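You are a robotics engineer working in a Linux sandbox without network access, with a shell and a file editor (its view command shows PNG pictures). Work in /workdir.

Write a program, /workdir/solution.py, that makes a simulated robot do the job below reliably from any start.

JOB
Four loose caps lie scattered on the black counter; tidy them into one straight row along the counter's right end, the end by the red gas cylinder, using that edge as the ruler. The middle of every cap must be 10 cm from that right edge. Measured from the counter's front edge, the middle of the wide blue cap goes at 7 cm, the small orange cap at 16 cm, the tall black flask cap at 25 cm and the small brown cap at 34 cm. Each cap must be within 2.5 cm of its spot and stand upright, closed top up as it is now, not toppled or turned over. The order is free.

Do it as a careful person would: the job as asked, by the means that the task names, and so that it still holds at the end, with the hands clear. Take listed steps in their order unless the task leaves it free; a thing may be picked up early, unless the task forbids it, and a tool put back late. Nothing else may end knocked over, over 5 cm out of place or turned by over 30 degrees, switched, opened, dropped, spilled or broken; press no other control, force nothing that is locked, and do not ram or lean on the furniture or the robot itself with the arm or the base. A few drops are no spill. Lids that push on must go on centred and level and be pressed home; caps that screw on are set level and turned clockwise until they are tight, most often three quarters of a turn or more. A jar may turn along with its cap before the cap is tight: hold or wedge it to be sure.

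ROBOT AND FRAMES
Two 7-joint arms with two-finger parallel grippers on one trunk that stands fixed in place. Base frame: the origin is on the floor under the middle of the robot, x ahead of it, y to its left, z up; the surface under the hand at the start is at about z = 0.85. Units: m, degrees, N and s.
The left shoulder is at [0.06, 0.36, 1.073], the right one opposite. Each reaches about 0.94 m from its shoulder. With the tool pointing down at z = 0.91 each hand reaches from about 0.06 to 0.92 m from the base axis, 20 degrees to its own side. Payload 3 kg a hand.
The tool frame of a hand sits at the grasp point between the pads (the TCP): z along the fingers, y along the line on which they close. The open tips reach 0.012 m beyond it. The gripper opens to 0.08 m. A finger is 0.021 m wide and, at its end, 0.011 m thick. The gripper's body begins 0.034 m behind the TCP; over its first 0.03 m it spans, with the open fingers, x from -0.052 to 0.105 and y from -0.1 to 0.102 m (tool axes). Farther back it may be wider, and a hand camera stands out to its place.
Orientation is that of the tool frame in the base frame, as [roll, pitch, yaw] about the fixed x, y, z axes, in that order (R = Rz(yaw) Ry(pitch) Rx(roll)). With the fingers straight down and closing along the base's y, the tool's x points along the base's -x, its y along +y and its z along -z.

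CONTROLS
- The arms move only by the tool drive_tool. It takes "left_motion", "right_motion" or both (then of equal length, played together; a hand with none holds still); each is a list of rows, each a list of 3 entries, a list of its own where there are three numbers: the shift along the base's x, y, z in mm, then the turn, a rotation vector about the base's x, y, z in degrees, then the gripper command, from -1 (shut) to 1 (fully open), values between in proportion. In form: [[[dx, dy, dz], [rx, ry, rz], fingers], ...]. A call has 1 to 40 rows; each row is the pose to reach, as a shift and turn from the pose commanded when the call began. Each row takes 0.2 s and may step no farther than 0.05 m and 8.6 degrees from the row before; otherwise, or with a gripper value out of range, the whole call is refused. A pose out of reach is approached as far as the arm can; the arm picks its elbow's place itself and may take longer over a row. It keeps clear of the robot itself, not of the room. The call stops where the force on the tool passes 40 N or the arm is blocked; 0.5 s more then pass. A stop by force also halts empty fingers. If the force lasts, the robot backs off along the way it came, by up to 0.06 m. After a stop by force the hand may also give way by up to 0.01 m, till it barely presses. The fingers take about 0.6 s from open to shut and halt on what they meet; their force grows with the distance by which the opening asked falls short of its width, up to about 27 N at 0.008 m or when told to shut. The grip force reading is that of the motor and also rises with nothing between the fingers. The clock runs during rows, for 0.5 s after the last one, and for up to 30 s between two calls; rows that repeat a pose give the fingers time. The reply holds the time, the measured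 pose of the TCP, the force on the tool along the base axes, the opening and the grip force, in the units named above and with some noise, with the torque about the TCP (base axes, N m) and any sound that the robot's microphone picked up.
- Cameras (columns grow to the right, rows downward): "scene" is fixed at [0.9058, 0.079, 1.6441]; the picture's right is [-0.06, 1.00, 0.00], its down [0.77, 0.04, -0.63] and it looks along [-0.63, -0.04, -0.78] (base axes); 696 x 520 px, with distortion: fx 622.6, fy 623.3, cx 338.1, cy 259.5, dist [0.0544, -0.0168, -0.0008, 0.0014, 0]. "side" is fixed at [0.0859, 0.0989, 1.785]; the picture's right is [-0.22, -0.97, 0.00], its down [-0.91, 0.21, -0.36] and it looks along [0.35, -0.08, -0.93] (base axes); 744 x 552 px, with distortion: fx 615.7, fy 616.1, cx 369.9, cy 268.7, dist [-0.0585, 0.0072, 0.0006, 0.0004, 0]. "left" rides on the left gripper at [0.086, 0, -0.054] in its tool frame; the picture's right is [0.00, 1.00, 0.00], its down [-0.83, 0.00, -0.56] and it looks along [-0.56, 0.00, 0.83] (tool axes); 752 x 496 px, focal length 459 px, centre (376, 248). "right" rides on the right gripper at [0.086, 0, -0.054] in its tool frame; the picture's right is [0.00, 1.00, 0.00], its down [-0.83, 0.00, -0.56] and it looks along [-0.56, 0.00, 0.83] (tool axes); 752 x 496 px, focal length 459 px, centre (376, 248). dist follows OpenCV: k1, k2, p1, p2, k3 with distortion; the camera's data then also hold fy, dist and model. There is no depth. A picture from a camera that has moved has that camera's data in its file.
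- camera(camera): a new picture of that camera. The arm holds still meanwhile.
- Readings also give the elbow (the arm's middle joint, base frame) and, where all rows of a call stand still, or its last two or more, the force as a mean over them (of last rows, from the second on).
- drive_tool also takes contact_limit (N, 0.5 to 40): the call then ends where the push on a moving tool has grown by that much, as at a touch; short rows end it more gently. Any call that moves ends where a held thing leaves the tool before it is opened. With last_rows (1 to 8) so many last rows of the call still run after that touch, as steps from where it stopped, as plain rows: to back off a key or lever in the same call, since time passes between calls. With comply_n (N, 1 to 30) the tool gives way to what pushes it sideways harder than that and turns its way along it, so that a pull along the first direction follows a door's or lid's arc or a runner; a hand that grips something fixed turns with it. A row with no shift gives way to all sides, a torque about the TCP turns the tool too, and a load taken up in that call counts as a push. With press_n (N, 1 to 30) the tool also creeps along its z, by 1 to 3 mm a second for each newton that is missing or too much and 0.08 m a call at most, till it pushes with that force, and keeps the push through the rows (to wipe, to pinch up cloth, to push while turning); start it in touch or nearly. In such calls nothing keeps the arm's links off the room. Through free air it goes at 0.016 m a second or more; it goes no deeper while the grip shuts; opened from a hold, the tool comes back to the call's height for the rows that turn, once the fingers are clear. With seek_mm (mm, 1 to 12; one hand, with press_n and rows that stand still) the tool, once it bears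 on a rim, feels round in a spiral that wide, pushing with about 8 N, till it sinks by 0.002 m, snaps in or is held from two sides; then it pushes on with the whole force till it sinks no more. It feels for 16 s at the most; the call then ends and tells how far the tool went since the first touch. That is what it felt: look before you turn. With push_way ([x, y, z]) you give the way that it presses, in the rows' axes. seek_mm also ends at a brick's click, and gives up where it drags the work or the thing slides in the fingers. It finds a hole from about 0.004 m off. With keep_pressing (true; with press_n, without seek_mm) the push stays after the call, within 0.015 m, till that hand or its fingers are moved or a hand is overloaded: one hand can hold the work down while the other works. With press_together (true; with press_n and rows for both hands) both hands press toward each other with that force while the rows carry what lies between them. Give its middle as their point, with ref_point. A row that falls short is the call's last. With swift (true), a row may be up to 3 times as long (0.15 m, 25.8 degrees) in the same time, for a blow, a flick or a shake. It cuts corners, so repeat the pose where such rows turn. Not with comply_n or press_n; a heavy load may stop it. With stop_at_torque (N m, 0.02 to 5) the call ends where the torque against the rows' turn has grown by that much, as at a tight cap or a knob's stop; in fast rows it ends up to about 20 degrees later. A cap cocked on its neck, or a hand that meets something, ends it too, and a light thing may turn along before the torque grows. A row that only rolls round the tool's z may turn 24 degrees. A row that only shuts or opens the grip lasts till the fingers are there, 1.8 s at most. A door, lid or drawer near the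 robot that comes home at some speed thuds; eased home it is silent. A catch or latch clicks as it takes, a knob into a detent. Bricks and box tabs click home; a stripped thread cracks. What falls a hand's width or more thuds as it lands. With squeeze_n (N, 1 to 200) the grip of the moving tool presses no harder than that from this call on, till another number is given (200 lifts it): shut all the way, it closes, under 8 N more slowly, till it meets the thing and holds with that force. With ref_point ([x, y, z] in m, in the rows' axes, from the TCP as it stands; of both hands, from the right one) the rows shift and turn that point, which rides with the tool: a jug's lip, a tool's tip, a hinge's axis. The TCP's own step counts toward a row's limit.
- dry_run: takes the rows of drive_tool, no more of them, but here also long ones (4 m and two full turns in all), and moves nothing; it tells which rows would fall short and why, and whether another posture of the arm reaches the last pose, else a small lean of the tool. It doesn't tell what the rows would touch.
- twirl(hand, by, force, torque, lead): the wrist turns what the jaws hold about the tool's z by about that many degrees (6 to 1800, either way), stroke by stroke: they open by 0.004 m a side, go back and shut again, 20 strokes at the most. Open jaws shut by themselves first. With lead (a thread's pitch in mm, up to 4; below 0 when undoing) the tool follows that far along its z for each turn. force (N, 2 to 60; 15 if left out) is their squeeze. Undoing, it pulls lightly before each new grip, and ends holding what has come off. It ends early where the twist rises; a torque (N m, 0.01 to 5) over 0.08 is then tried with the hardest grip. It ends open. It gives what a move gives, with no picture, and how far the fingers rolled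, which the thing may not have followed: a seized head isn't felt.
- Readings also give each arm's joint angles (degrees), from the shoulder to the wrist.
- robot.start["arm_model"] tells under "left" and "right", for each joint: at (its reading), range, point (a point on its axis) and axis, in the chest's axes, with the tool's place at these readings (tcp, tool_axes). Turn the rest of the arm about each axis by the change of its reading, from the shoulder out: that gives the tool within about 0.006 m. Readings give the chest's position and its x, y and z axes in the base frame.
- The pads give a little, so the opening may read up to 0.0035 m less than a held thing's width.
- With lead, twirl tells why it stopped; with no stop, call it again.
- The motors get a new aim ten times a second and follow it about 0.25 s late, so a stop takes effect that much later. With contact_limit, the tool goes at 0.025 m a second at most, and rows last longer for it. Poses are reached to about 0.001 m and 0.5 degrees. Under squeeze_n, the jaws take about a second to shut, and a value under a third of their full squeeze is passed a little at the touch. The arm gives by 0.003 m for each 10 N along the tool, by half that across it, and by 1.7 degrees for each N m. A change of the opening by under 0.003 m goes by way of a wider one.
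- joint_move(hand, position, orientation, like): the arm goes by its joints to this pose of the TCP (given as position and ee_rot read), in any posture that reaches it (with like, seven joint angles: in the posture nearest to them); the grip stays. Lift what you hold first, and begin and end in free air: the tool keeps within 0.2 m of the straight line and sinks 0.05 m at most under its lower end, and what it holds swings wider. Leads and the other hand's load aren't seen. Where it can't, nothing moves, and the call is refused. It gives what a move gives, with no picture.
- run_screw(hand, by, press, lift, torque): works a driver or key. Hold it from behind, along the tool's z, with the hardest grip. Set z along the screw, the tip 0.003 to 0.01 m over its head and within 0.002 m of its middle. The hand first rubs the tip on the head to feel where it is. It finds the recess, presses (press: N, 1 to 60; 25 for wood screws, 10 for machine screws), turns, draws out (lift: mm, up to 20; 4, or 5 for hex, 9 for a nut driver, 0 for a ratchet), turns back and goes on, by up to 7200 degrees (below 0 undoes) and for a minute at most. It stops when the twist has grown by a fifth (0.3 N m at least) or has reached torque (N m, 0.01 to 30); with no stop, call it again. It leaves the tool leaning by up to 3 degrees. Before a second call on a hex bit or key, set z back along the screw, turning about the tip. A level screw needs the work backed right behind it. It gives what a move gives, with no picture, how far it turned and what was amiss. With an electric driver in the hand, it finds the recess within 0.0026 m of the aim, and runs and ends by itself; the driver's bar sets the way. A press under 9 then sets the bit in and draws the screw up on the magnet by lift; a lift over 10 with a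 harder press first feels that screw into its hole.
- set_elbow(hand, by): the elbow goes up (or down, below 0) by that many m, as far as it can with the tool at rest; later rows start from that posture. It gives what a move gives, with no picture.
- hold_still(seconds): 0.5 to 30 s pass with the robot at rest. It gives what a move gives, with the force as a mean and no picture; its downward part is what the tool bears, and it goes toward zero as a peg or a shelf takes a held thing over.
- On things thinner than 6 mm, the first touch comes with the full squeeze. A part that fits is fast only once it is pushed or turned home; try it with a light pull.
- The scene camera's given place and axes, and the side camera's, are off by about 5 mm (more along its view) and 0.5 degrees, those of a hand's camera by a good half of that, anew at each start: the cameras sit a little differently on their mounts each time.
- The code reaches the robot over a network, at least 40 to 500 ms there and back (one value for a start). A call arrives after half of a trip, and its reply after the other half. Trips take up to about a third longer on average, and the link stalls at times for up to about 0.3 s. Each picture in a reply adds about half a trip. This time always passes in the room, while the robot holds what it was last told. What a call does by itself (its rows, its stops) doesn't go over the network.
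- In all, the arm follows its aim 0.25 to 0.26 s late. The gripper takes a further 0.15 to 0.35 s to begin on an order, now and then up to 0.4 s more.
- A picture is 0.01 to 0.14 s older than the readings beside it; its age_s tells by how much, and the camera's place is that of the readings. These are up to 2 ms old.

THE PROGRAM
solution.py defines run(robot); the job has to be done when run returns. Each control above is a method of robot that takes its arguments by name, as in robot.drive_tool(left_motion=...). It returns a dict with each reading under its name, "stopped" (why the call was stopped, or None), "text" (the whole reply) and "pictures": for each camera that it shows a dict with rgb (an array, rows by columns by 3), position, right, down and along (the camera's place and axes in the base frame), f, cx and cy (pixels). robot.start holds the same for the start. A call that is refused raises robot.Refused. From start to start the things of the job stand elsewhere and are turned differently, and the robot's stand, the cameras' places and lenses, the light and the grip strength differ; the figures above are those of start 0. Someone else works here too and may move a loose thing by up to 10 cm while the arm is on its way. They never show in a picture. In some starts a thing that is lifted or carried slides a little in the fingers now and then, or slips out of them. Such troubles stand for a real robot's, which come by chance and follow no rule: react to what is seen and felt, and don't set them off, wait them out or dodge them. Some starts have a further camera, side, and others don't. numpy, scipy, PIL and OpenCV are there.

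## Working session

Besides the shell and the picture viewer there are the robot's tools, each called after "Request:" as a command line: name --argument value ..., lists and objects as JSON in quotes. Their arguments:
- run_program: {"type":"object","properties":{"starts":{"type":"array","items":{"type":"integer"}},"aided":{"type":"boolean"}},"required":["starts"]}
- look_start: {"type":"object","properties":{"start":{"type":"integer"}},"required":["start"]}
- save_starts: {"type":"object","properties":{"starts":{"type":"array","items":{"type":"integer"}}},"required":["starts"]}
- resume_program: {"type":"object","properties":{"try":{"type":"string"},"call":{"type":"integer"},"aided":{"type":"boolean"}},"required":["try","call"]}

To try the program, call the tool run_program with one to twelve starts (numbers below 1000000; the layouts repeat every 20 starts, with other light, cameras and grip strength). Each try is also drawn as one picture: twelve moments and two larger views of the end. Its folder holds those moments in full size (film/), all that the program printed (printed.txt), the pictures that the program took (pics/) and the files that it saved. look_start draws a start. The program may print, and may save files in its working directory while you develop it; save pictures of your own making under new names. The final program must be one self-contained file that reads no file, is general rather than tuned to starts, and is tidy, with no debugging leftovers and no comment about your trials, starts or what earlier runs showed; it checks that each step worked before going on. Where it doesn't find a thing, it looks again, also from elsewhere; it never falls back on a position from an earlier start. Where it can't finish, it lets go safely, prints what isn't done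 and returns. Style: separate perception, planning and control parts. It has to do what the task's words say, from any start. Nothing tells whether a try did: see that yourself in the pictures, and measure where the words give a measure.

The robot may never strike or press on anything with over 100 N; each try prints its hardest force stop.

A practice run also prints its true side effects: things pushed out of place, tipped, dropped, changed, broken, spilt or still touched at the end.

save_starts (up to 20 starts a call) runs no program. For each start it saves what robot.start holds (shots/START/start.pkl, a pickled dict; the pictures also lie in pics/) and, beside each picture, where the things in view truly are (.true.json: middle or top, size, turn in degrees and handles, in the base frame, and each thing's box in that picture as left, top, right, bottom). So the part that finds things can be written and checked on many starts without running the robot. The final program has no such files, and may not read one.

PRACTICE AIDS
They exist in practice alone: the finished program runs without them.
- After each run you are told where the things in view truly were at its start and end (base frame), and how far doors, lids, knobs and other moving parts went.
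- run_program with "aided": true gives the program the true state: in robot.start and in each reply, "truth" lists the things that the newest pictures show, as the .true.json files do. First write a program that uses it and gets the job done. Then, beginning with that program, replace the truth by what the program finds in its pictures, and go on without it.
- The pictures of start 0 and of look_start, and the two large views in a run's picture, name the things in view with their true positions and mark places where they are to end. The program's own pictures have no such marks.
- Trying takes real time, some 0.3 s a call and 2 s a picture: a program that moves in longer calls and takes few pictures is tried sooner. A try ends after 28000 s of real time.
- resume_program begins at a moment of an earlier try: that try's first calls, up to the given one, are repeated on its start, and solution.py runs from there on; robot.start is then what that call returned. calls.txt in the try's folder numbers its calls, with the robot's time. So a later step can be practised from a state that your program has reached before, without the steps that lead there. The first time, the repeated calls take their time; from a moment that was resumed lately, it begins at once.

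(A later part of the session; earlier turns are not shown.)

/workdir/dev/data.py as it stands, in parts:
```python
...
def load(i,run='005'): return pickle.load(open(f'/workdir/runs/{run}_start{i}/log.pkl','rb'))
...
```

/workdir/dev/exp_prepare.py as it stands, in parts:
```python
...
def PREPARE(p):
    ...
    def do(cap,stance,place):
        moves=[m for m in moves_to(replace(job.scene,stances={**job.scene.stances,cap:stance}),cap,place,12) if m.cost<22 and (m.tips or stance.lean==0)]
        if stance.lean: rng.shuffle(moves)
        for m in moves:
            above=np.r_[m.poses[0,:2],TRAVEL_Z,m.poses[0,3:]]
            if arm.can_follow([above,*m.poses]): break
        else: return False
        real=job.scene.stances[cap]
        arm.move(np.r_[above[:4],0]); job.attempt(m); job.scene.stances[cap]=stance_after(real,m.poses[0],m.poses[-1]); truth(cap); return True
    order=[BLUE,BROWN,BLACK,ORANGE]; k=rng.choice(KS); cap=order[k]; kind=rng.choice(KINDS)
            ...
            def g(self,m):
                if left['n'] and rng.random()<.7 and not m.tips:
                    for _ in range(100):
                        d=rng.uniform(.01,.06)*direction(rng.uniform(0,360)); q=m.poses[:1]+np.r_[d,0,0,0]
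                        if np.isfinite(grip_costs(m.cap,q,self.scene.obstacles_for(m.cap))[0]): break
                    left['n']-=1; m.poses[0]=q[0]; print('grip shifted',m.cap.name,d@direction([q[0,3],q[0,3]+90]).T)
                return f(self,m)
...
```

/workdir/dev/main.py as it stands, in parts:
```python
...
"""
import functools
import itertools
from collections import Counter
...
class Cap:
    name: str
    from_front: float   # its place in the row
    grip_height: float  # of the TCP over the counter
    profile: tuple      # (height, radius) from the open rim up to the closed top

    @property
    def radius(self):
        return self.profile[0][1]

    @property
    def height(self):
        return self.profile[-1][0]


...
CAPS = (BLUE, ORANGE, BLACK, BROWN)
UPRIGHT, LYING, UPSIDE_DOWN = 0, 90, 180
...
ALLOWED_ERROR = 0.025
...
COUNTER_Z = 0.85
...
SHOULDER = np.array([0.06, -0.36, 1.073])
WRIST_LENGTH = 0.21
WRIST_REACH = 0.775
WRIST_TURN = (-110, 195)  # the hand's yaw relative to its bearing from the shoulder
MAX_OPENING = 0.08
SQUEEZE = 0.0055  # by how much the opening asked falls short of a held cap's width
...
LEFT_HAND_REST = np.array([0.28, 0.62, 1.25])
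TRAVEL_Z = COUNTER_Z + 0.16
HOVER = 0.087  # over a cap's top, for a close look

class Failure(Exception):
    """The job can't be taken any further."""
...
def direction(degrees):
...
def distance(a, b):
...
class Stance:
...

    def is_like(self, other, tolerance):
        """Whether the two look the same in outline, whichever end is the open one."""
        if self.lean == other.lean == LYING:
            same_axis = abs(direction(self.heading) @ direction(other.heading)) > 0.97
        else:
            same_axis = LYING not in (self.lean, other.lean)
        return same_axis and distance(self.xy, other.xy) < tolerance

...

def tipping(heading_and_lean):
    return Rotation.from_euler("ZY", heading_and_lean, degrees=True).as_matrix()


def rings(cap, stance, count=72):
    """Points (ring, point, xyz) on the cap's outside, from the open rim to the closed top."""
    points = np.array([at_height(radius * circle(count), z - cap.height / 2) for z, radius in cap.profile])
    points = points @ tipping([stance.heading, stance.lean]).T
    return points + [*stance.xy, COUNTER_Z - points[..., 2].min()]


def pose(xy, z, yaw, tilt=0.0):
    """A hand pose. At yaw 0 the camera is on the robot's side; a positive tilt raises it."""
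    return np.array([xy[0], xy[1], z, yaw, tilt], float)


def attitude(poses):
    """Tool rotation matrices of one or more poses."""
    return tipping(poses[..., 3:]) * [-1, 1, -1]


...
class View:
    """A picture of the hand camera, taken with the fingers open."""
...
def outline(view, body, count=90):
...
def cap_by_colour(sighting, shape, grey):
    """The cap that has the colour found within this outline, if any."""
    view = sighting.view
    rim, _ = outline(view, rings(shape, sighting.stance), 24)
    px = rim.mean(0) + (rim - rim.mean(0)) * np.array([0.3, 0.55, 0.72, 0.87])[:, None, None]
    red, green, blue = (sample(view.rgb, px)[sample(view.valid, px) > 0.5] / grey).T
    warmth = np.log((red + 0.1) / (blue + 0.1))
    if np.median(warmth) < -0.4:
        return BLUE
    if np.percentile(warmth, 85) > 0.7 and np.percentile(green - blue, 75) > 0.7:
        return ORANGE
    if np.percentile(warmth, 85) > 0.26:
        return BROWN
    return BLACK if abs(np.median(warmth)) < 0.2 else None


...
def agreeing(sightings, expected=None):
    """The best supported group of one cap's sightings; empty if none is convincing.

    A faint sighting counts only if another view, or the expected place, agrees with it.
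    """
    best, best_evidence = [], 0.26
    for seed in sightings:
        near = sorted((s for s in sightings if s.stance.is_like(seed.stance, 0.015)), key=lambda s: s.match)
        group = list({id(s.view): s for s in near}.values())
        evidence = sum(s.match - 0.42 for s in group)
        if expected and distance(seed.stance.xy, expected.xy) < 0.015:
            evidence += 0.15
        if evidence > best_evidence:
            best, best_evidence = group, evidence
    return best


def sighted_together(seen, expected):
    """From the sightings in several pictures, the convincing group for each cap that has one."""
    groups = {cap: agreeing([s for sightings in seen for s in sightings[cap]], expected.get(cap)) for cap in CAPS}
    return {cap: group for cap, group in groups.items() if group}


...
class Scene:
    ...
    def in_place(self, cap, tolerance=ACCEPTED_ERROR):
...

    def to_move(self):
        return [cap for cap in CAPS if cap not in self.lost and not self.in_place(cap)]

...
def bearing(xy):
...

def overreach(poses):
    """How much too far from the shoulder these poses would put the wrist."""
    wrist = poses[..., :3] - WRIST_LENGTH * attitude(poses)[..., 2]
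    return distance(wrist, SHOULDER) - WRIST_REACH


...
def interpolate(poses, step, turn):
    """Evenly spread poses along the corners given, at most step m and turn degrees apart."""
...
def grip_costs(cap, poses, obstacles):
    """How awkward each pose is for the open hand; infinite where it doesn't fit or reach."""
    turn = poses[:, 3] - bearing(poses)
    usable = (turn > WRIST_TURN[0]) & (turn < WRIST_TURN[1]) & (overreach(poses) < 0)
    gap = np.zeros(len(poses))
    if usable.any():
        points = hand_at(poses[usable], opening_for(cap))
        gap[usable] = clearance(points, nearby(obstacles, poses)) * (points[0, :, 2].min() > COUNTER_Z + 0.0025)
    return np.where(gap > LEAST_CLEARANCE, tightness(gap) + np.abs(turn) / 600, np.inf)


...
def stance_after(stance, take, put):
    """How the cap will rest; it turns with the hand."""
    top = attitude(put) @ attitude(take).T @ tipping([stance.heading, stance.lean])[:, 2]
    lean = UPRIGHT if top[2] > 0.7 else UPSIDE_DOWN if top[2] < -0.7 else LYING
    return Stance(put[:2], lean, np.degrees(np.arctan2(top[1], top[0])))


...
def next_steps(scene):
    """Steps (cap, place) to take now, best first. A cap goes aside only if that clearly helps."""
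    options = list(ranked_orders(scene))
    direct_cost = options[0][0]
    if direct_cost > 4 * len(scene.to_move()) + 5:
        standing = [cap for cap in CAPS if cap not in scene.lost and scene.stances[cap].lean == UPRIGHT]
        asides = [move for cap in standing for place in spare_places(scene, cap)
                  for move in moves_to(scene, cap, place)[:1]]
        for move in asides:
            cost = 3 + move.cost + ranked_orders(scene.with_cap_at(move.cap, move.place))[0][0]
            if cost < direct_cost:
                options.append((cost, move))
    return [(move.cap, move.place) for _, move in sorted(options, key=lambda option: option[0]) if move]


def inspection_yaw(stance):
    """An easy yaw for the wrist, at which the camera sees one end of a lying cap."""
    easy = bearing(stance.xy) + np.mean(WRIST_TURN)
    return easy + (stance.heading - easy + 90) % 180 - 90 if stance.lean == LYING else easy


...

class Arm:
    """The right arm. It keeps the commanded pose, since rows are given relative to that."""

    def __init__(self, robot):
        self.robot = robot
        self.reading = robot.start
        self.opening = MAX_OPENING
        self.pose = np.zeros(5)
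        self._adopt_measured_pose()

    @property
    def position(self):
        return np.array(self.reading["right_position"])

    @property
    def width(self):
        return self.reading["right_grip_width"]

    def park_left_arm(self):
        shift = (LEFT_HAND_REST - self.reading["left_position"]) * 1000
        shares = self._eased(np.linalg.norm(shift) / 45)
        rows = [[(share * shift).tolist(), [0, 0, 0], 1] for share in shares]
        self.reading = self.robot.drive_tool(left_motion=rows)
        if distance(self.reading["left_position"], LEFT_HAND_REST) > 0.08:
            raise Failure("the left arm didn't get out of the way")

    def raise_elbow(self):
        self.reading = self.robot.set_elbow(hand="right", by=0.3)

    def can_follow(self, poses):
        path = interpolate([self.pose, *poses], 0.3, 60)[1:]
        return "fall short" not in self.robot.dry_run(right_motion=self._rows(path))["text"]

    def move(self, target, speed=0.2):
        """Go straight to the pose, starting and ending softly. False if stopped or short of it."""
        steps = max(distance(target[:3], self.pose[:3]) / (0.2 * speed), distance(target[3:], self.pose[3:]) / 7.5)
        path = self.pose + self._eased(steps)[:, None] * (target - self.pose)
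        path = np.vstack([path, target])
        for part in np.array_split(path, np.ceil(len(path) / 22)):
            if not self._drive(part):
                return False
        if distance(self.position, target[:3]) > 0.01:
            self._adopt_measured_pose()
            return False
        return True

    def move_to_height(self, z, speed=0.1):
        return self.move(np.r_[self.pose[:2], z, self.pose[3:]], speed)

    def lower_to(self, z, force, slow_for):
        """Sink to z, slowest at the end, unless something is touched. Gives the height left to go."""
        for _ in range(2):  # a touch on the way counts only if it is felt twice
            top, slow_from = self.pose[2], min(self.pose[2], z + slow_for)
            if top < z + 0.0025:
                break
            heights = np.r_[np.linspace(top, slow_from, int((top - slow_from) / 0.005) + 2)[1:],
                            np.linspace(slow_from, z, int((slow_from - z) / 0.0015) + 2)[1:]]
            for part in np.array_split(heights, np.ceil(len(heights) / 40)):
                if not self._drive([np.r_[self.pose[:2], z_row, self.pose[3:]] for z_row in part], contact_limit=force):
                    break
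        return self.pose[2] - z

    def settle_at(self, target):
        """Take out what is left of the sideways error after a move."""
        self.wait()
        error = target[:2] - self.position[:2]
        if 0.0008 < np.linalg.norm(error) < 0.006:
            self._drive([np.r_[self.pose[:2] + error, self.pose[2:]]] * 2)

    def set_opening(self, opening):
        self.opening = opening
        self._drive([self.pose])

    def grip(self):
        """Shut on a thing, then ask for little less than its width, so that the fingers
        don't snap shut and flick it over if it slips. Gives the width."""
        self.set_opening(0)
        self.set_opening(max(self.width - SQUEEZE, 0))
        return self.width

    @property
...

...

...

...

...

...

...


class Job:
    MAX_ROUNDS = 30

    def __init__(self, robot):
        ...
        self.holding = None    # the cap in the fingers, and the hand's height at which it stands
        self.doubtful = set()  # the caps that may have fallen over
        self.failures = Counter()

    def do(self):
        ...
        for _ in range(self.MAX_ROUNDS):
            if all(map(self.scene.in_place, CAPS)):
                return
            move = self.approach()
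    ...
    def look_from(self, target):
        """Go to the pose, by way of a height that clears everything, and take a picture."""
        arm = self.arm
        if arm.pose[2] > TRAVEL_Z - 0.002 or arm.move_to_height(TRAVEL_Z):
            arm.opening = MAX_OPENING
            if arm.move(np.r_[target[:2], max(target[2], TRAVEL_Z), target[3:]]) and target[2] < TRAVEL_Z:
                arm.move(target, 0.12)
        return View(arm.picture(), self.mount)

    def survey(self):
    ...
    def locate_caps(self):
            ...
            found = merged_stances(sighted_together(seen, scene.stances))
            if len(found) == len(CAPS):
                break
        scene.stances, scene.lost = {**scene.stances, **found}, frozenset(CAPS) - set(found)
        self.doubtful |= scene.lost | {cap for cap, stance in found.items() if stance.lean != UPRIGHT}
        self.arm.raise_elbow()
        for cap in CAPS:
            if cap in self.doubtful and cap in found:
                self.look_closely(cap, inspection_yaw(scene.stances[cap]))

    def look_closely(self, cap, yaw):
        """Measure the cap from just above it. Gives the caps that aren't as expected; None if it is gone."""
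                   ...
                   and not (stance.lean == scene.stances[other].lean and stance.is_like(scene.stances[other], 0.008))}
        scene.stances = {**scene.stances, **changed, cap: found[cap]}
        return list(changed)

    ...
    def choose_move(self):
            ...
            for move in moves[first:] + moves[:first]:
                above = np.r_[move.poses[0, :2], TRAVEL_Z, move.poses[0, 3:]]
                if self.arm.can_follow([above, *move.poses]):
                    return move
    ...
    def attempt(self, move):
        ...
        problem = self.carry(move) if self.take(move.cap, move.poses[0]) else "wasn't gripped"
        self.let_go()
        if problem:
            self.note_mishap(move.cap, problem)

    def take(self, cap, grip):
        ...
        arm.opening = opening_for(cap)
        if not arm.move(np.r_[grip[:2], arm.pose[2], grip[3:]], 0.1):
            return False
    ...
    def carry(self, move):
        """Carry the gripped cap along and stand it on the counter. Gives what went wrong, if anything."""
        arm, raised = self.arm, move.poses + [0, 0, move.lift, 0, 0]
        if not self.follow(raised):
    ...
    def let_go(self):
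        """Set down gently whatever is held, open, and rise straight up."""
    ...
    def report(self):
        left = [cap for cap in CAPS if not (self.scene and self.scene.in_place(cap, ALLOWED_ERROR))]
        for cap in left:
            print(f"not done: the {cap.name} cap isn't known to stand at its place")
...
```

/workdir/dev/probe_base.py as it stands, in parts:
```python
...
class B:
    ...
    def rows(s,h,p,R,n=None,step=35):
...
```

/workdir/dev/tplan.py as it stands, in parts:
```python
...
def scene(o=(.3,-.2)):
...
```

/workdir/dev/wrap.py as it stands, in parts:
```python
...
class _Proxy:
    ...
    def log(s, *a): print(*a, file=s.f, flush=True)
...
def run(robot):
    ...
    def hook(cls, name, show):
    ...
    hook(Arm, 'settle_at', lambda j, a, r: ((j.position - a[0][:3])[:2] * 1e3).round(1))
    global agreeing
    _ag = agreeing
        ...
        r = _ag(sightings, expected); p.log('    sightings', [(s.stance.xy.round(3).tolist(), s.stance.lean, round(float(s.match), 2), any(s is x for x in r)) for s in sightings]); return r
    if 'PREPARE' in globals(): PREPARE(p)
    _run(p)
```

```bash
cd /workdir && grep -n "" runs/013_start6/trace.txt | tail -90 | cut -c1-280 | grep -v "sightings\|truth"; python - <<'EOF'
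import pickle,glob
f=glob.glob('/workdir/shots/*/start.pkl')[0]
s=pickle.load(open(f,'rb'))
for j in s['arm_model']['right']: print(j, s['arm_model']['right'][j] if isinstance(j,str) else '')
EOF
```

```text
429:# move 0.0s (True, array([  0.3792,   0.0808,   0.955 , 230.    ,   0.    ]), 'err mm', array([ 0.3, -1.2, -0.5]))
430:hold_still  {'seconds': 0.5} 837.6 [0.3795, 0.0796, 0.9547] [179.7, -0.1, 49.9] w 0.0799 F [0.2, 0.2, 0.3] j [-87.4, -10.2, 141.0, 126.9, 8.6, 45.4, -182.0] 
431:camera taken
437:# look_closely 4.9s ('orange', [], ([0.0774, 0.2792], 180, 180))
438:drive_tool 12 {} 847.0 [0.3791, 0.0798, 0.9553] [179.4, -49.6, 50.5] w 0.0569 F [-0.1, -0.3, 1.3] j [-92.0, -13.0, 146.7, 152.6, -0.7, -32.8, -170.9] 
439:# move 0.0s (True, array([  0.3784,   0.0793,   0.955 , 230.    ,  50.    ]), 'err mm', array([0.7, 0.5, 0.3]))
440:hold_still  {'seconds': 0.5} 848.4 [0.3791, 0.0798, 0.9553] [179.4, -49.6, 50.5] w 0.0569 F [0.0, 0.2, 0.5] j [-92.0, -13.0, 146.7, 152.6, -0.7, -32.8, -170.9] 
441:drive_tool 2 {} 849.7 [0.378, 0.0787, 0.9552] [179.4, -49.6, 50.5] w 0.0569 F [0.0, -0.3, 0.0] j [-91.8, -12.8, 146.6, 152.9, -0.4, -33.0, -171.1] 
442:# settle_at 0.0s [-0.4 -0.6]
443:drive_tool 21 {'contact_limit': 6} 851.5 [0.3789, 0.0794, 0.9561] [179.4, -49.6, 50.5] w 0.0569 F [0.3, 0.4, 0.2] j [-91.8, -12.8, 146.5, 152.7, -0.5, -32.7, -171.1] 
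444:drive_tool 1 {} 853.4 [0.3788, 0.0794, 0.9561] [179.4, -49.6, 50.5] w 0.0 F [0.3, 0.4, -0.1] j [-91.8, -12.7, 146.5, 152.7, -0.5, -32.7, -171.1] 
445:drive_tool 1 {} 854.4 [0.3788, 0.0794, 0.9562] [179.4, -49.6, 50.5] w 0.0 F [-0.7, 0.4, -1.0] j [-91.8, -12.7, 146.5, 152.7, -0.5, -32.7, -171.1] 
446:drive_tool 1 {} 856.1 [0.3788, 0.0794, 0.9562] [179.4, -49.6, 50.5] w 0.0576 F [0.0, -1.0, -0.9] j [-91.8, -12.7, 146.5, 152.7, -0.5, -32.7, -171.1] 
447:drive_tool 12 {} 858.7 [0.3792, 0.0788, 1.0514] [179.8, -49.8, 50.5] w 0.0576 F [0.8, 0.3, 0.0] j [-98.5, 4.9, 162.3, 149.9, 38.9, -18.3, -209.9] 
448:# move 0.0s (False, array([  0.3777,   0.0787,   1.01  , 230.    ,  50.    ]), 'err mm', array([ 1.5,  0.1, 41.4]))
449:# note_mishap 0.0s ('orange', "wasn't gripped")
450:drive_tool 22 {} 860.3 [0.3798, 0.0782, 1.0501] [-179.5, -49.9, 49.4] w 0.0796 F [0.0, -0.9, 0.2] j [-98.0, 4.8, 161.5, 150.1, 37.8, -18.6, -208.3] 
451:drive_tool 22 {} 861.4 [0.3805, 0.0781, 1.0505] [-178.7, -50.5, 47.5] w 0.0796 F [0.2, -0.7, -0.1] j [-98.0, 4.3, 162.0, 149.9, 39.3, -19.7, -208.0] 
452:# move 0.0s (False, array([ 0.431,  0.05 ,  1.22 ,  0.   , 15.   ]), 'err mm', array([ -50.5,   28.1, -169.5]))
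453:hold_still  {'seconds': 0.5} 862.8 [0.3804, 0.0781, 1.0504] [-178.8, -50.5, 47.5] w 0.0796 F [0.3, -0.6, 0.3] j [-98.0, 4.3, 162.0, 149.9, 39.2, -19.7, -208.0] 
454:camera taken
460:drive_tool 14 {} 870.9 [0.3822, 0.0774, 1.0502] [-178.7, -50.5, 46.9] w 0.0796 F [1.1, 0.9, 0.1] j [-98.1, 4.1, 162.2, 149.7, 40.3, -19.9, -208.5] 
461:drive_tool 14 {} 872.0 [0.3841, 0.0764, 1.05] [-178.0, -50.5, 45.4] w 0.0796 F [-0.2, -1.1, 0.5] j [-98.2, 3.9, 162.3, 149.4, 41.7, -20.1, -208.7] 
462:# move 0.0s (False, array([ 0.521, -0.03 ,  1.2  , 90.   , 10.   ]), 'err mm', array([-136.9,  106.4, -150. ]))
463:hold_still  {'seconds': 0.5} 873.4 [0.3842, 0.0763, 1.05] [-178.0, -50.5, 45.4] w 0.0796 F [-1.0, -0.1, 0.1] j [-98.2, 3.9, 162.3, 149.4, 41.7, -20.1, -208.7] 
464:camera taken
470:drive_tool 13 {} 881.6 [0.386, 0.0756, 1.0502] [-178.0, -50.5, 44.9] w 0.0796 F [-0.5, 0.8, -0.2] j [-98.3, 3.7, 162.6, 149.0, 43.0, -20.1, -209.6] 
471:# move 0.0s (False, array([  0.571,   0.02 ,   1.2  , 180.   ,  10.   ]), 'err mm', array([-185. ,   55.6, -149.8]))
472:hold_still  {'seconds': 0.5} 883.0 [0.386, 0.0756, 1.0502] [-178.0, -50.5, 44.9] w 0.0796 F [0.0, 0.4, 0.8] j [-98.3, 3.7, 162.6, 149.0, 43.0, -20.2, -209.6] 
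473:camera taken
479:drive_tool 22 {} 890.7 [0.3858, 0.0757, 1.0489] [-177.9, -50.5, 44.3] w 0.0796 F [0.6, 0.0, 0.0] j [-98.7, 3.4, 163.3, 148.9, 44.0, -20.5, -209.9] 
480:drive_tool 21 {} 891.8 [0.3858, 0.0738, 1.0495] [-177.2, -51.0, 42.3] w 0.0796 F [0.6, 0.1, -0.2] j [-98.4, 3.2, 163.5, 148.9, 45.7, -21.7, -209.7] 
481:# move 0.0s (False, array([ 0.371, -0.15 ,  1.22 ,  0.   , 18.   ]), 'err mm', array([  14.8,  223.8, -170.5]))
482:hold_still  {'seconds': 0.5} 893.2 [0.3861, 0.0736, 1.0494] [-177.2, -51.0, 42.3] w 0.0796 F [0.3, 0.1, 0.6] j [-98.4, 3.1, 163.5, 148.9, 45.7, -21.7, -209.8] 
483:camera taken
489:drive_tool 19 {} 900.8 [0.3863, 0.0735, 1.0483] [-177.1, -51.1, 41.8] w 0.0796 F [-0.1, -0.8, 1.0] j [-98.7, 2.8, 164.0, 148.7, 46.5, -22.0, -209.8] 
490:drive_tool 19 {} 901.9 [0.3873, 0.0749, 1.0486] [-176.3, -51.6, 39.6] w 0.0796 F [1.0, -0.1, 0.2] j [-98.5, 2.0, 164.4, 148.1, 48.2, -23.2, -209.5] 
491:# move 0.0s (False, array([ 0.381,  0.22 ,  1.17 , 30.   , 12.   ]), 'err mm', array([   6.3, -145.1, -121.4]))
492:hold_still  {'seconds': 0.5} 903.3 [0.3872, 0.0749, 1.0483] [-176.3, -51.6, 39.7] w 0.0796 F [0.2, -0.6, -1.0] j [-98.5, 2.0, 164.4, 148.1, 48.2, -23.2, -209.5] 
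493:camera taken
499:drive_tool 21 {} 911.5 [0.3879, 0.0743, 1.0472] [-176.3, -51.6, 39.2] w 0.0796 F [0.2, -0.4, 0.3] j [-98.5, 1.7, 164.5, 148.0, 49.0, -23.5, -209.8] 
500:drive_tool 21 {} 912.6 [0.3914, 0.0712, 1.0464] [-174.6, -52.4, 34.5] w 0.0796 F [0.2, -0.2, -0.2] j [-97.8, 0.5, 164.4, 147.3, 51.9, -25.7, -208.9] 
501:# move 0.0s (False, array([ 0.561, -0.08 ,  1.15 ,  0.   , 22.   ]), 'err mm', array([-169.6,  151.2, -103.6]))
502:hold_still  {'seconds': 0.5} 913.9 [0.3913, 0.0713, 1.0464] [-174.6, -52.4, 34.5] w 0.0796 F [-0.3, 0.3, 0.2] j [-97.8, 0.5, 164.5, 147.3, 52.0, -25.7, -209.0] 
503:camera taken
509:drive_tool 12 {} 922.1 [0.3909, 0.0715, 1.0453] [-174.5, -52.9, 33.9] w 0.0796 F [-0.3, 0.2, 0.2] j [-97.7, 0.1, 164.4, 147.5, 51.2, -26.7, -207.5] 
510:drive_tool 12 {} 926.7 [0.4038, 0.1244, 1.0891] [-154.1, -42.1, -28.6] w 0.0796 F [0.8, 0.6, 1.1] j [-32.9, -63.8, 85.2, 128.7, 48.1, 31.3, -129.9] 
511:# move 0.0s (False, array([  0.421,   0.2  ,   1.15 , 100.   ,  10.   ]), 'err mm', array([-17.2, -75.6, -60.9]))
512:hold_still  {'seconds': 0.5} 928.2 [0.4039, 0.1242, 1.0886] [-154.2, -42.1, -28.6] w 0.0796 F [-1.4, 0.2, 0.0] j [-32.9, -63.8, 85.2, 128.8, 48.1, 31.2, -130.0] 
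513:camera taken
at [7.61, -13.31, 7.17, 132.47, 1.88, 60.74, 13.67]
range [[-164.0, 164.0], [-99.0, 99.0], [-164.0, 164.0], [6.0, 174.0], [-164.0, 164.0], [-33.0, 179.0], [-209.0, 119.0]]
point [[0.06, -0.36, 0.0], [0.06, -0.36, 0.0], [-0.0121, -0.3696, 0.3075], [0.0655, -0.3489, 0.3264], [0.4295, -0.2576, 0.2107], [0.4295, -0.2576, 0.2107], [0.5151, -0.2368, 0.1037]]
axis [[0.0, 0.0, 1.0], [-0.1324, 0.9912, 0.0], [-0.2282, -0.0305, 0.9731], [-0.2517, 0.9674, -0.0287], [0.8478, 0.2061, -0.4886], [-0.2362, 0.9717, 0.0], [0.0001, 0.0, -1.0]]
slides [False, False, False, False, False, False, False]
tcp [0.5151, -0.2368, 0.0037]
tool_axes [[-1.0, 0.0001, -0.0001], [0.0001, 1.0, 0.0], [0.0001, 0.0, -1.0]]
```

```bash
cd /workdir && cat > dev/tbend.py <<'EOF'
import sys,re,glob,ast; sys.path.insert(0,'dev')
import numpy as np
from scipy.spatial.transform import Rotation
S=np.array([.06,-.36,1.073]); rows=[]
for f in sorted(glob.glob('runs/01[0-3]*/trace.txt')):
    for l in open(f):
        if not l.startswith('drive_tool'): continue
        v=[ast.literal_eval(x) for x in re.findall(r'\[[^\]]*\]',l)]
        p,r,j=np.array(v[0]),v[1],v[3]; R=Rotation.from_euler('xyz',r,degrees=True).as_matrix(); a=R[:,2]
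        if a[2]>-.9 and p[2]<1.02:
            w=p-.21*a-S; d=np.linalg.norm(w); out=w[:2]/np.linalg.norm(w[:2])
            fore=np.degrees(np.arcsin(w[2]/d)-np.arccos(np.clip((.39**2+d*d-.33**2)/(2*.39*d),-1,1)))
            tool=np.degrees(np.arctan2(a[2],a[:2]@out))%-360
            rows.append((f.split('/')[1],round(fore-tool),round(np.degrees(np.arcsin(a[0]*out[1]-a[1]*out[0]))),round(d,2),round(p[2],2),j[4],j[5],j[6]))
seen=set()
for r in sorted(rows,key=lambda r:r[1]):
    k=(r[0],r[1]//4,r[2]//6)
    if k in seen or r[1]>30: continue
    seen.add(k); print(*r)
print(len(rows))
EOF
python dev/tbend.py; python - <<'EOF'
import json,glob
f=sorted(glob.glob('/workdir/shots/*/pics/*side.true.json'))[0]
for t in json.load(open(f))if isinstance(json.load(open(f)),list) else json.load(open(f))['things']: print({k:v for k,v in t.items() if k in('name','centre','top','size')})
EOF
```

```text
013_start6 -7 5 0.38 0.96 -0.7 -32.8 -170.9
013_start7 18 47 0.48 0.87 -70.7 23.3 -45.6
013_start7 21 47 0.48 0.89 -69.9 26.1 -48.9
013_start7 28 47 0.47 0.96 -69.9 35.4 -56.5
82
{'name': 'lid', 'centre': [0.45, 0.04, 0.859], 'size': [0.039, 0.039, 0.018]}
{'name': 'right counter end', 'top': [0.45, -0.02, 0.85], 'size': [0.22, 0.32]}
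{'name': 'flask cup', 'centre': [0.32, 0.18, 0.883], 'size': [0.074, 0.072, 0.066]}
{'name': 'lid', 'centre': [0.33, 0.29, 0.859], 'size': [0.039, 0.039, 0.018]}
{'name': 'lid', 'centre': [0.34, 0.06, 0.863], 'size': [0.066, 0.065, 0.026]}
{'name': 'right pan support', 'centre': [0.615, 0.279, 0.953], 'size': [0.19, 0.19, 0.04]}
{'name': 'right burner knob', 'centre': [0.437, 0.297, 0.906]}
{'name': 'gas stove', 'centre': [0.609, 0.406, 0.906], 'size': [0.598, 0.33, 0.112]}
{'name': 'left pan support', 'centre': [0.623, 0.549, 0.953], 'size': [0.19, 0.19, 0.04]}
{'name': 'gas hose', 'centre': [0.729, -0.189, 0.743]}
```

```bash
cd /workdir && cp dev/main.py dev/main_v2.py && python - <<'EOF'
s=open('dev/main.py').read()
def rep(a,b,n=1):
    global s
    assert s.count(a)==n,(s.count(a),a)
    s=s.replace(a,b)

# colour
rep('''np.array([0.3, 0.55, 0.72, 0.87])[:, None, None]''','''np.linspace(0.25, 0.95, 12)[:, None, None]''')
rep('''    rim, _ = outline(view, rings(shape, sighting.stance), 24)''','''    rim, _ = outline(view, rings(shape, sighting.stance), 36)''')
rep('''    if np.percentile(warmth, 85) > 0.7 and np.percentile(green - blue, 75) > 0.7:''',
    '''    if np.percentile(warmth, 85) > 0.7 and np.percentile((green - blue) / (blue + 0.5), 92) > 0.55:''')

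# no two caps in one place
rep('''    """The best supported group of one cap's sightings; empty if none is convincing.
''','''    """The best supported group of one cap's sightings, and its evidence; empty if none is convincing.
''')
rep('''            best, best_evidence = group, evidence
    return best
''','''            best, best_evidence = group, evidence
    return best, best_evidence
''')
rep('''    groups = {cap: agreeing([s for sightings in seen for s in sightings[cap]], expected.get(cap)) for cap in CAPS}
    return {cap: group for cap, group in groups.items() if group}
''','''    left = {cap: [s for sightings in seen for s in sightings[cap]] for cap in CAPS}
    groups = {}
    while left:
        best = {cap: agreeing(sightings, expected.get(cap)) for cap, sightings in left.items()}
        surest = max(best, key=lambda cap: best[cap][1])
        if not best[surest][0]:
            break
        groups[surest] = best[surest][0]
        taken = groups[surest][0].stance.xy
        left = {cap: [s for s in sightings if distance(s.stance.xy, taken) > 0.015]
                for cap, sightings in left.items() if cap is not surest}
    return groups
''')

# poses with roll
rep('''def pose(xy, z, yaw, tilt=0.0):''','''def pose(xy, z, yaw, tilt=0.0, roll=0.0):''')
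rep('''    return np.array([xy[0], xy[1], z, yaw, tilt], float)
''','''    return np.array([xy[0], xy[1], z, yaw, tilt, roll], float)


def at_z(poses, z):
    """The same pose or poses at another height."""
    poses = poses.copy()
    poses[..., 2] = z
    return poses
''')
rep('''    return tipping(poses[..., 3:]) * [-1, 1, -1]''','''    return Rotation.from_euler("ZYX", poses[..., 3:], degrees=True).as_matrix() * [-1, 1, -1]''')
rep('''def tipping(heading_and_lean):
    return Rotation.from_euler("ZY", heading_and_lean, degrees=True).as_matrix()


''','')
rep('''    def is_like(self, other, tolerance):''','''    @property
    def rotation(self):
        return Rotation.from_euler("ZY", [self.heading, self.lean], degrees=True).as_matrix()

    def is_like(self, other, tolerance):''')
rep('''tipping([stance.heading, stance.lean]).T''','''stance.rotation.T''')
rep('''tipping([stance.heading, stance.lean])[:, 2]''','''stance.rotation[:, 2]''')

# wrist bend
rep('''WRIST_LENGTH = 0.21
''','''UPPER_ARM, FOREARM, WRIST_LENGTH = 0.33, 0.39, 0.21
''')
rep('''WRIST_TURN = (-110, 195)''','''LEAST_WRIST_BEND = 20
WRIST_TURN = (-110, 195)''')
rep('''def overreach(poses):
    """How much too far from the shoulder these poses would put the wrist."""
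    wrist = poses[..., :3] - WRIST_LENGTH * attitude(poses)[..., 2]
    return distance(wrist, SHOULDER) - WRIST_REACH
''','''def wrist_at(poses):
    return poses[..., :3] - WRIST_LENGTH * attitude(poses)[..., 2]


def overreach(poses):
    """How much too far from the shoulder these poses would put the wrist."""
    return distance(wrist_at(poses), SHOULDER) - WRIST_REACH


def wrist_bend(poses):
    """How much more steeply than the forearm the fingers point down, with the elbow up."""
    wrist, fingers = wrist_at(poses), attitude(poses)[..., 2]
    span = distance(wrist, SHOULDER)
    forearm = (np.arccos(np.clip((FOREARM ** 2 + span ** 2 - UPPER_ARM ** 2) / (2 * FOREARM * span), -1, 1))
               - np.arcsin((wrist[..., 2] - SHOULDER[2]) / span))
    outward = (fingers[..., :2] * direction(bearing(wrist))).sum(-1)
    return np.degrees(np.arctan2(-fingers[..., 2], outward) - forearm)
''')
rep('''    usable = (turn > WRIST_TURN[0]) & (turn < WRIST_TURN[1]) & (overreach(poses) < 0)
''','''    usable = ((turn > WRIST_TURN[0]) & (turn < WRIST_TURN[1])
              & (overreach(poses) < 0) & (wrist_bend(poses) > LEAST_WRIST_BEND))
''')

# asides
rep('''    if direct_cost > 4 * len(scene.to_move()) + 5:''','''    if direct_cost > 5 + sum(4 + scene.stances[cap].lean / 10 for cap in scene.to_move()):''')
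rep('''            cost = 3 + move.cost +''','''            cost = 4 + move.cost +''')

rep('''def inspection_yaw(stance):
    """An easy yaw for the wrist, at which the camera sees one end of a lying cap."""
    easy = bearing(stance.xy) + np.mean(WRIST_TURN)
''','''def inspection_yaw(stance, looks_before):
    """An easy yaw for the wrist, another for each new look, at which a lying cap shows one end."""
    easy = bearing(stance.xy) + np.mean(WRIST_TURN) + (-25, 45, -60)[looks_before % 3]
''')

a=s.index('class Arm:'); b=s.index('class Job:')
s=s[:a]+'''class Arm:
    """The right arm. It keeps the commanded pose, since rows are given relative to that."""

    def __init__(self, robot):
        self.robot = robot
        self.reading = robot.start
        self.opening = MAX_OPENING
        self.pose = self.measured_pose

    @property
    def position(self):
        return np.array(self.reading["right_position"])

    @property
    def measured_pose(self):
        tool = Rotation.from_euler("xyz", self.reading["right_ee_rot"], degrees=True).as_matrix()
        yaw, tilt, roll = Rotation.from_matrix(tool * [-1, 1, -1]).as_euler("ZYX", degrees=True)
        middle = bearing(self.position) + np.mean(WRIST_TURN)
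        return pose(self.position, self.position[2], middle + (yaw - middle + 180) % 360 - 180, tilt, roll)

    @property
    def width(self):
        return self.reading["right_grip_width"]

    @property
    def holds_something(self):
        return self.width > self.opening + SQUEEZE / 4

    def park_left_arm(self):
        shift = (LEFT_HAND_REST - self.reading["left_position"]) * 1000
        shares = self._eased(np.linalg.norm(shift) / 45)
        rows = [[(share * shift).tolist(), [0, 0, 0], 1] for share in shares]
        self.reading = self.robot.drive_tool(left_motion=rows)
        if distance(self.reading["left_position"], LEFT_HAND_REST) > 0.08:
            raise Failure("the left arm didn't get out of the way")

    def raise_elbow(self):
        self.reading = self.robot.set_elbow(hand="right", by=0.3)

    def regain_posture(self):
        """Rise into free air and unwind the joints, by going back to the pose of the start."""
        start = self.robot.start
        self.move_to_height(FREE_AIR_Z + 0.05)
        if self.pose[2] > FREE_AIR_Z:
            with contextlib.suppress(self.robot.Refused):
                self.reading = self.robot.joint_move(
                    hand="right", position=[*start["right_position"][:2], FREE_AIR_Z + 0.05],
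                    orientation=start["right_ee_rot"], like=start["right_joint angles"])
                self.pose = self.measured_pose

    def can_follow(self, poses):
        path = interpolate([self.pose, *poses], 0.3, 60)[1:]
        return "fall short" not in self.robot.dry_run(right_motion=self._rows(path))["text"]

    def move(self, target, speed=0.2):
        """Go straight to the pose, starting and ending softly. False if stopped or short of it."""
        steps = max(distance(target[:3], self.pose[:3]) / (0.2 * speed), distance(target[3:], self.pose[3:]) / 7.5)
        path = self.pose + self._eased(steps)[:, None] * (target - self.pose)
        path = np.vstack([path, target])
        return all(map(self._drive, np.array_split(path, np.ceil(len(path) / 22))))

    def move_to_height(self, z):
        return self.move(at_z(self.pose, z), 0.1)

    def travel_to(self, target):
        """Go to the pose with open fingers, by way of a height that clears everything."""
        if self.pose[2] < TRAVEL_Z - 0.002 and not self.move_to_height(TRAVEL_Z):
            return False
        self.opening = MAX_OPENING
        above = at_z(target, max(target[2], TRAVEL_Z))
        return self.move(above) and (target[2] >= TRAVEL_Z or self.move(target, 0.12))

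    def lower_to(self, z, force, slow_for):
        """Sink to z, slowest at the end, unless something is touched. Gives the height left to go."""
        for _ in range(2):  # a touch on the way counts only if it is felt twice
            top, slow_from = self.pose[2], min(self.pose[2], z + slow_for)
            if top < z + 0.0025:
                break
            heights = np.r_[np.linspace(top, slow_from, int((top - slow_from) / 0.005) + 2)[1:],
                            np.linspace(slow_from, z, int((slow_from - z) / 0.0015) + 2)[1:]]
            for part in np.array_split(heights, np.ceil(len(heights) / 40)):
                if not self._drive([at_z(self.pose, height) for height in part], contact_limit=force):
                    break
        return self.pose[2] - z

    def settle_at(self, target):
        """Take out what is left of the sideways error after a move."""
        self.wait()
        error = target[:2] - self.position[:2]
        if 0.0008 < np.linalg.norm(error) < 0.006:
            self._drive([np.r_[self.pose[:2] + error, self.pose[2:]]] * 2)

    def set_opening(self, opening):
        self.opening = opening
        self._drive([self.pose])

    def grip(self):
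        """Shut on a thing, then ask for little less than its width, so that the fingers
        don't snap shut and flick it over if it slips. Gives the width."""
        self.set_opening(0)
        self.set_opening(max(self.width - SQUEEZE, 0))
        return self.width

    def wait(self, seconds=0.5):
        self.reading = self.robot.hold_still(seconds=seconds)

    def picture(self):
        self.wait()
        return self.robot.camera(camera="right")["pictures"]["right"]

    @staticmethod
    def _eased(steps):
        count = int(steps * 1.35) + 2
        share = np.arange(1, count + 1) / count
        return share - 0.35 * np.sin(2 * np.pi * share) / (2 * np.pi)

    def _rows(self, path):
        fingers = 2 * self.opening / MAX_OPENING - 1
        path = np.asarray(path)
        turns = Rotation.from_matrix(attitude(path) @ attitude(self.pose).T).as_rotvec(degrees=True)
        beyond_half_turn = turns[:, 2] * (path[:, 3] - self.pose[3]) < -90 ** 2
        turns[beyond_half_turn] *= 1 - 360 / np.linalg.norm(turns[beyond_half_turn], axis=1, keepdims=True)
        shifts = (path[:, :3] - self.pose[:3]) * 1000
        return [[shift.tolist(), turn.tolist(), fingers] for shift, turn in zip(shifts, turns)]

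    def _drive(self, path, **options):
        """Play the poses as rows. False if the hand was stopped or fell short."""
        self.reading = self.robot.drive_tool(right_motion=self._rows(path), **options)
        arrived = (not self.reading["stopped"] and distance(self.position, path[-1][:3]) < 0.01
                   and np.abs(attitude(self.measured_pose) - attitude(path[-1])).max() < np.radians(5))
        self.pose = np.array(path[-1]) if arrived else self.measured_pose
        return arrived


'''+s[b:]
rep('import functools\n','import contextlib\nimport functools\n')
rep('''HOVER = 0.087''','''FREE_AIR_Z = COUNTER_Z + 0.25
HOVER = 0.087''')

rep('''        self.doubtful = set()  # the caps that may have fallen over
''','''        self.doubtful = set()  # the caps that were handled, moved or missed, and may have fallen over
        self.vain_looks = Counter()
''')
rep('''            if all(map(self.scene.in_place, CAPS)):
''','''            if all(map(self.scene.in_place, CAPS)) and not self.doubtful:
''')
rep('''        """Go to the pose, by way of a height that clears everything, and take a picture."""
        arm = self.arm
        if arm.pose[2] > TRAVEL_Z - 0.002 or arm.move_to_height(TRAVEL_Z):
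            arm.opening = MAX_OPENING
            if arm.move(np.r_[target[:2], max(target[2], TRAVEL_Z), target[3:]]) and target[2] < TRAVEL_Z:
                arm.move(target, 0.12)
        return View(arm.picture(), self.mount)
''','''        """A view from the pose, or from as near to it as the arm gets."""
        if not self.arm.travel_to(target):
            self.arm.regain_posture()
            self.arm.travel_to(target)
        return View(self.arm.picture(), self.mount)
''')
rep('''            if len(found) == len(CAPS):
                break
        scene.stances, scene.lost = {**scene.stances, **found}, frozenset(CAPS) - set(found)
        self.doubtful |= scene.lost | {cap for cap, stance in found.items() if stance.lean != UPRIGHT}
        self.arm.raise_elbow()
        for cap in CAPS:
            if cap in self.doubtful and cap in found:
                self.look_closely(cap, inspection_yaw(scene.stances[cap]))
''','''            self.doubtful |= {cap for cap in CAPS if not scene.stands_as_known(cap, found.get(cap))}
            if len(found) == len(CAPS):
                break
        scene.stances, scene.lost = {**scene.stances, **found}, frozenset(CAPS) - set(found)
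        self.arm.raise_elbow()
        for cap in CAPS:
            if cap in self.doubtful and cap in found:
                yaw = inspection_yaw(scene.stances[cap], self.vain_looks[cap])
                self.vain_looks[cap] += self.look_closely(cap, yaw) is None
''')
rep('''    def to_move(self):''','''    def stands_as_known(self, cap, stance):
        return stance and stance.lean == UPRIGHT and cap in self.stances and stance.is_like(self.stances[cap], 0.015)

    def to_move(self):''')
rep('''                above = np.r_[move.poses[0, :2], TRAVEL_Z, move.poses[0, 3:]]
                if self.arm.can_follow([above, *move.poses]):''','''                if self.arm.can_follow([at_z(move.poses[0], TRAVEL_Z), *move.poses]):''')
rep('''        self.let_go()
        if problem:''','''        self.let_go()
        self.doubtful.add(move.cap)
        if problem:''')
rep('''        if not arm.move(np.r_[grip[:2], arm.pose[2], grip[3:]], 0.1):''','''        if not arm.move(at_z(grip, arm.pose[2]), 0.1):''')
rep('''move.poses + [0, 0, move.lift, 0, 0]''','''at_z(move.poses, move.poses[:, 2] + move.lift)''')
rep('''        left = [cap for cap in CAPS if not (self.scene and self.scene.in_place(cap, ALLOWED_ERROR))]''',
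    '''        left = [cap for cap in CAPS
                if not self.scene or cap in self.doubtful or not self.scene.in_place(cap, ALLOWED_ERROR)]''')
open('dev/main.py','w').write(s)

w=open('dev/wrap.py').read()
a=w.index('    global agreeing'); b=w.index("    if 'PREPARE'")
w=w[:a]+'''    global sighted_together
    _st = sighted_together
    def sighted_together(seen, expected):
        r = _st(seen, expected)
        for c in CAPS: p.log('    sightings', [(s.stance.xy.round(3).tolist(), s.stance.lean, round(float(s.match), 2), any(s is x for x in r.get(c, []))) for ss in seen for s in ss[c]])
        return r
    hook(Arm, 'regain_posture', lambda j, a, r: (print('REGAIN'), j.pose))
'''+w[b:]
open('dev/wrap.py','w').write(w)
e=open('dev/exp_prepare.py').read()
e=e.replace("arm.move(np.r_[above[:4],0])","arm.move(np.r_[above[:4],0,0])").replace("np.r_[d,0,0,0]","np.r_[d,0,0,0,0]")
open('dev/exp_prepare.py','w').write(e)
EOF
awk 'length>120' dev/main.py; cat dev/tstress.py; python -m pyflakes dev/main.py
```

```text
import sys,time; sys.path.insert(0,'dev')
from tplan import *
rng=np.random.default_rng(int(sys.argv[1]))
for n in range(int(sys.argv[2])):
    o=(rng.choice([.25,.3,.35]),rng.choice([-.15,-.2,-.25])); s=scene(o)
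    for c in (BLUE,BROWN,BLACK,ORANGE)[:rng.choice([0,0,0,1,2,3,4])]: s=s.with_cap_at(c,s.goal(c))
    cap=CAPS[rng.integers(4)]
    while True:
        xy=s.stances[cap].xy+rng.uniform(.03,.1)*direction(rng.uniform(0,360))
        if room_around(cap,xy,s.obstacles_for(cap))>.002 and s.counter.to_local(xy).min()>cap.radius: break
    s=s.with_cap_at(cap,xy); t=time.time(); r=play(s,False)
    print(o[0],o[1],cap.name,s.counter.to_local(xy),'room %.3f'%room_around(cap,xy,s.obstacles_for(cap)),'todo',len(s.to_move()),'%.0fs'%(time.time()-t),r and ' '.join('%s/%.0f/%.0f/%.0f'%(a[:3],b*1e3,c*1e3,d) for a,b,c,d in r),flush=True)
python3.13: No module named pyflakes
```

```bash
cd /workdir && python - <<'EOF'
s=open('dev/main.py').read()
a='''        scene.stances = {**scene.stances, **changed, cap: found[cap]}
'''
assert a in s
s=s.replace(a,a+'''        self.doubtful |= set(changed) - {cap}
''')
open('dev/main.py','w').write(s)
EOF
cat dev/tplan.py; (timeout 500 python dev/tstress.py 1 12 > /tmp/s1.txt & timeout 500 python dev/tstress.py 2 12 > /tmp/s2.txt; wait); cat /tmp/s1.txt /tmp/s2.txt
```

```text
import sys,time; sys.path.insert(0,'dev')
from main import *
np.set_printoptions(precision=3,suppress=True,linewidth=200)
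def scene(o=(.3,-.2)):
    c=Frame(np.array(o),0.); st=Frame(c.to_base([.187,.28]),-2.)
    return Scene(c,st,shoulder_obstacles()+stove_obstacles(st)+hose_obstacles([(*c.to_base([.46,v]),.89) for v in np.arange(0,.28,.02)]),{k:Stance(c.to_base(v)) for k,v in {BROWN:[.2,.19],BLUE:[.09,.21],BLACK:[.07,.33],ORANGE:[.08,.44]}.items()})
def after(st,m): return stance_after(st,m.poses[0],m.poses[-1])
def play(s,verbose=True):
    n=0;out=[]
    while s.to_move() and n<10:
        t=time.time(); st=next_steps(s)
        if not st: return None
        cap,pl=st[0]; m=moves_to(s,cap,pl,6)[0]; n+=1
        g=clearance(hand_at(m.poses[[0,-1]],opening_for(cap)),s.obstacles_for(cap))
        out.append((cap.name,round(m.lift,3),round(g.min(),3),m.poses[0,4]))
        if verbose: print(cap.name,s.stances[cap].lean,s.counter.to_local(m.poses[:,:2]).ravel(),'z',m.poses[[0,-1],2]-.85,m.poses[:,3],m.poses[[0,-1],4],'lift %.3f cost %.1f'%(m.lift,m.cost),g,'%.1fs'%(time.time()-t))
        s=replace(s,stances={**s.stances,cap:after(s.stances[cap],m)})
    return out if not s.to_move() else None
if __name__=='__main__':
    for cap,loc,lean,h in((ORANGE,[.115,.265],90,129),(BLACK,[.16,.2],90,40),(ORANGE,[.115,.265],180,0),(BLUE,[.07,.13],180,0),(BLACK,[.16,.2],180,40)):
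        s=scene()
        for c in CAPS:
            if c is not ORANGE: s=s.with_cap_at(c,s.goal(c))
        s.stances[cap]=Stance(s.counter.to_base(loc),lean,h); play(s); print()
0.3 -0.2 brown [0.378 0.087] room 0.048 todo 2 4s ora/25/17/16 bro/34/19/16
0.25 -0.15 orange [0.173 0.048] room 0.036 todo 1 0s ora/25/17/16
0.25 -0.15 orange [0.048 0.463] room 0.078 todo 4 17s blu/26/28/0 bro/25/23/0 bla/37/28/0 ora/25/17/16
0.35 -0.15 orange [0.064 0.521] room 0.095 todo 3 6s bro/25/23/0 bla/37/44/0 ora/25/17/16
0.3 -0.2 brown [0.185 0.094] room 0.097 todo 4 10s blu/26/28/0 bro/25/35/0 bla/37/28/0 ora/25/17/16
0.25 -0.2 orange [0.209 0.144] room 0.003 todo 1 1s ora/25/10/16
0.3 -0.2 brown [0.263 0.154] room 0.101 todo 3 4s bro/25/23/0 bla/37/28/0 ora/25/17/16
0.3 -0.15 black [0.295 0.04 ] room 0.018 todo 2 2s ora/39/28/0 bla/37/43/0
0.25 -0.2 orange [0.081 0.374] room 0.079 todo 1 0s ora/25/17/16
0.25 -0.15 brown [0.218 0.114] room 0.096 todo 3 4s bro/25/35/0 bla/37/28/0 ora/25/17/16
0.35 -0.15 brown [0.238 0.211] room 0.044 todo 3 6s bro/25/20/-12 bla/37/44/0 ora/25/17/16
0.25 -0.25 brown [0.25  0.116] room 0.128 todo 3 4s bro/25/48/0 bla/37/44/0 ora/25/17/16
0.35 -0.15 orange [0.121 0.455] room 0.027 todo 4 30s blu/26/28/0 bro/25/23/0 bla/37/44/0 blu/26/64/0 ora/25/15/-25 blu/26/34/0
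0.3 -0.15 black [0.111 0.386] room 0.005 todo 4 17s blu/26/37/0 bro/25/23/0 bla/37/19/0 ora/25/17/16
0.35 -0.2 black [0.085 0.239] room 0.069 todo 2 2s bla/37/50/0 ora/25/17/16
0.35 -0.15 brown [0.318 0.041] room 0.033 todo 1 1s bro/25/19/16
0.35 -0.15 blue [0.103 0.071] room 0.101 todo 4 14s bro/25/23/0 bla/37/44/0 ora/25/10/-12 blu/26/38/0
0.3 -0.25 brown [0.137 0.232] room 0.045 todo 3 8s bro/25/23/-12 bla/37/28/0 ora/25/17/16
0.3 -0.2 black [0.166 0.134] room 0.032 todo 2 1s bla/37/50/0 ora/25/17/16
0.3 -0.25 black [0.106 0.339] room 0.043 todo 3 7s bro/25/23/0 bla/37/24/0 ora/25/17/16
0.3 -0.25 orange [0.127 0.36 ] room 0.008 todo 2 1s bla/37/28/0 ora/25/10/-12
0.3 -0.2 brown [0.347 0.029] room 0.079 todo 3 6s bro/25/43/0 bla/37/28/0 ora/25/17/16
0.35 -0.2 blue [0.108 0.248] room 0.020 todo 4 18s blu/26/21/-25 bro/25/23/0 bla/37/28/0 ora/25/17/16
0.35 -0.2 blue [0.106 0.183] room 0.042 todo 4 17s bro/25/23/0 blu/26/27/0 bla/37/28/0 ora/25/17/16
```

```bash
cd /workdir && sed -i "s/^KINDS=.*/KINDS=['early','late','late','tight']; KS=[0,1,2,3]/" dev/exp_prepare.py && cat dev/main.py dev/wrap.py dev/exp_prepare.py > solution.py
```

```text
(no output)
```

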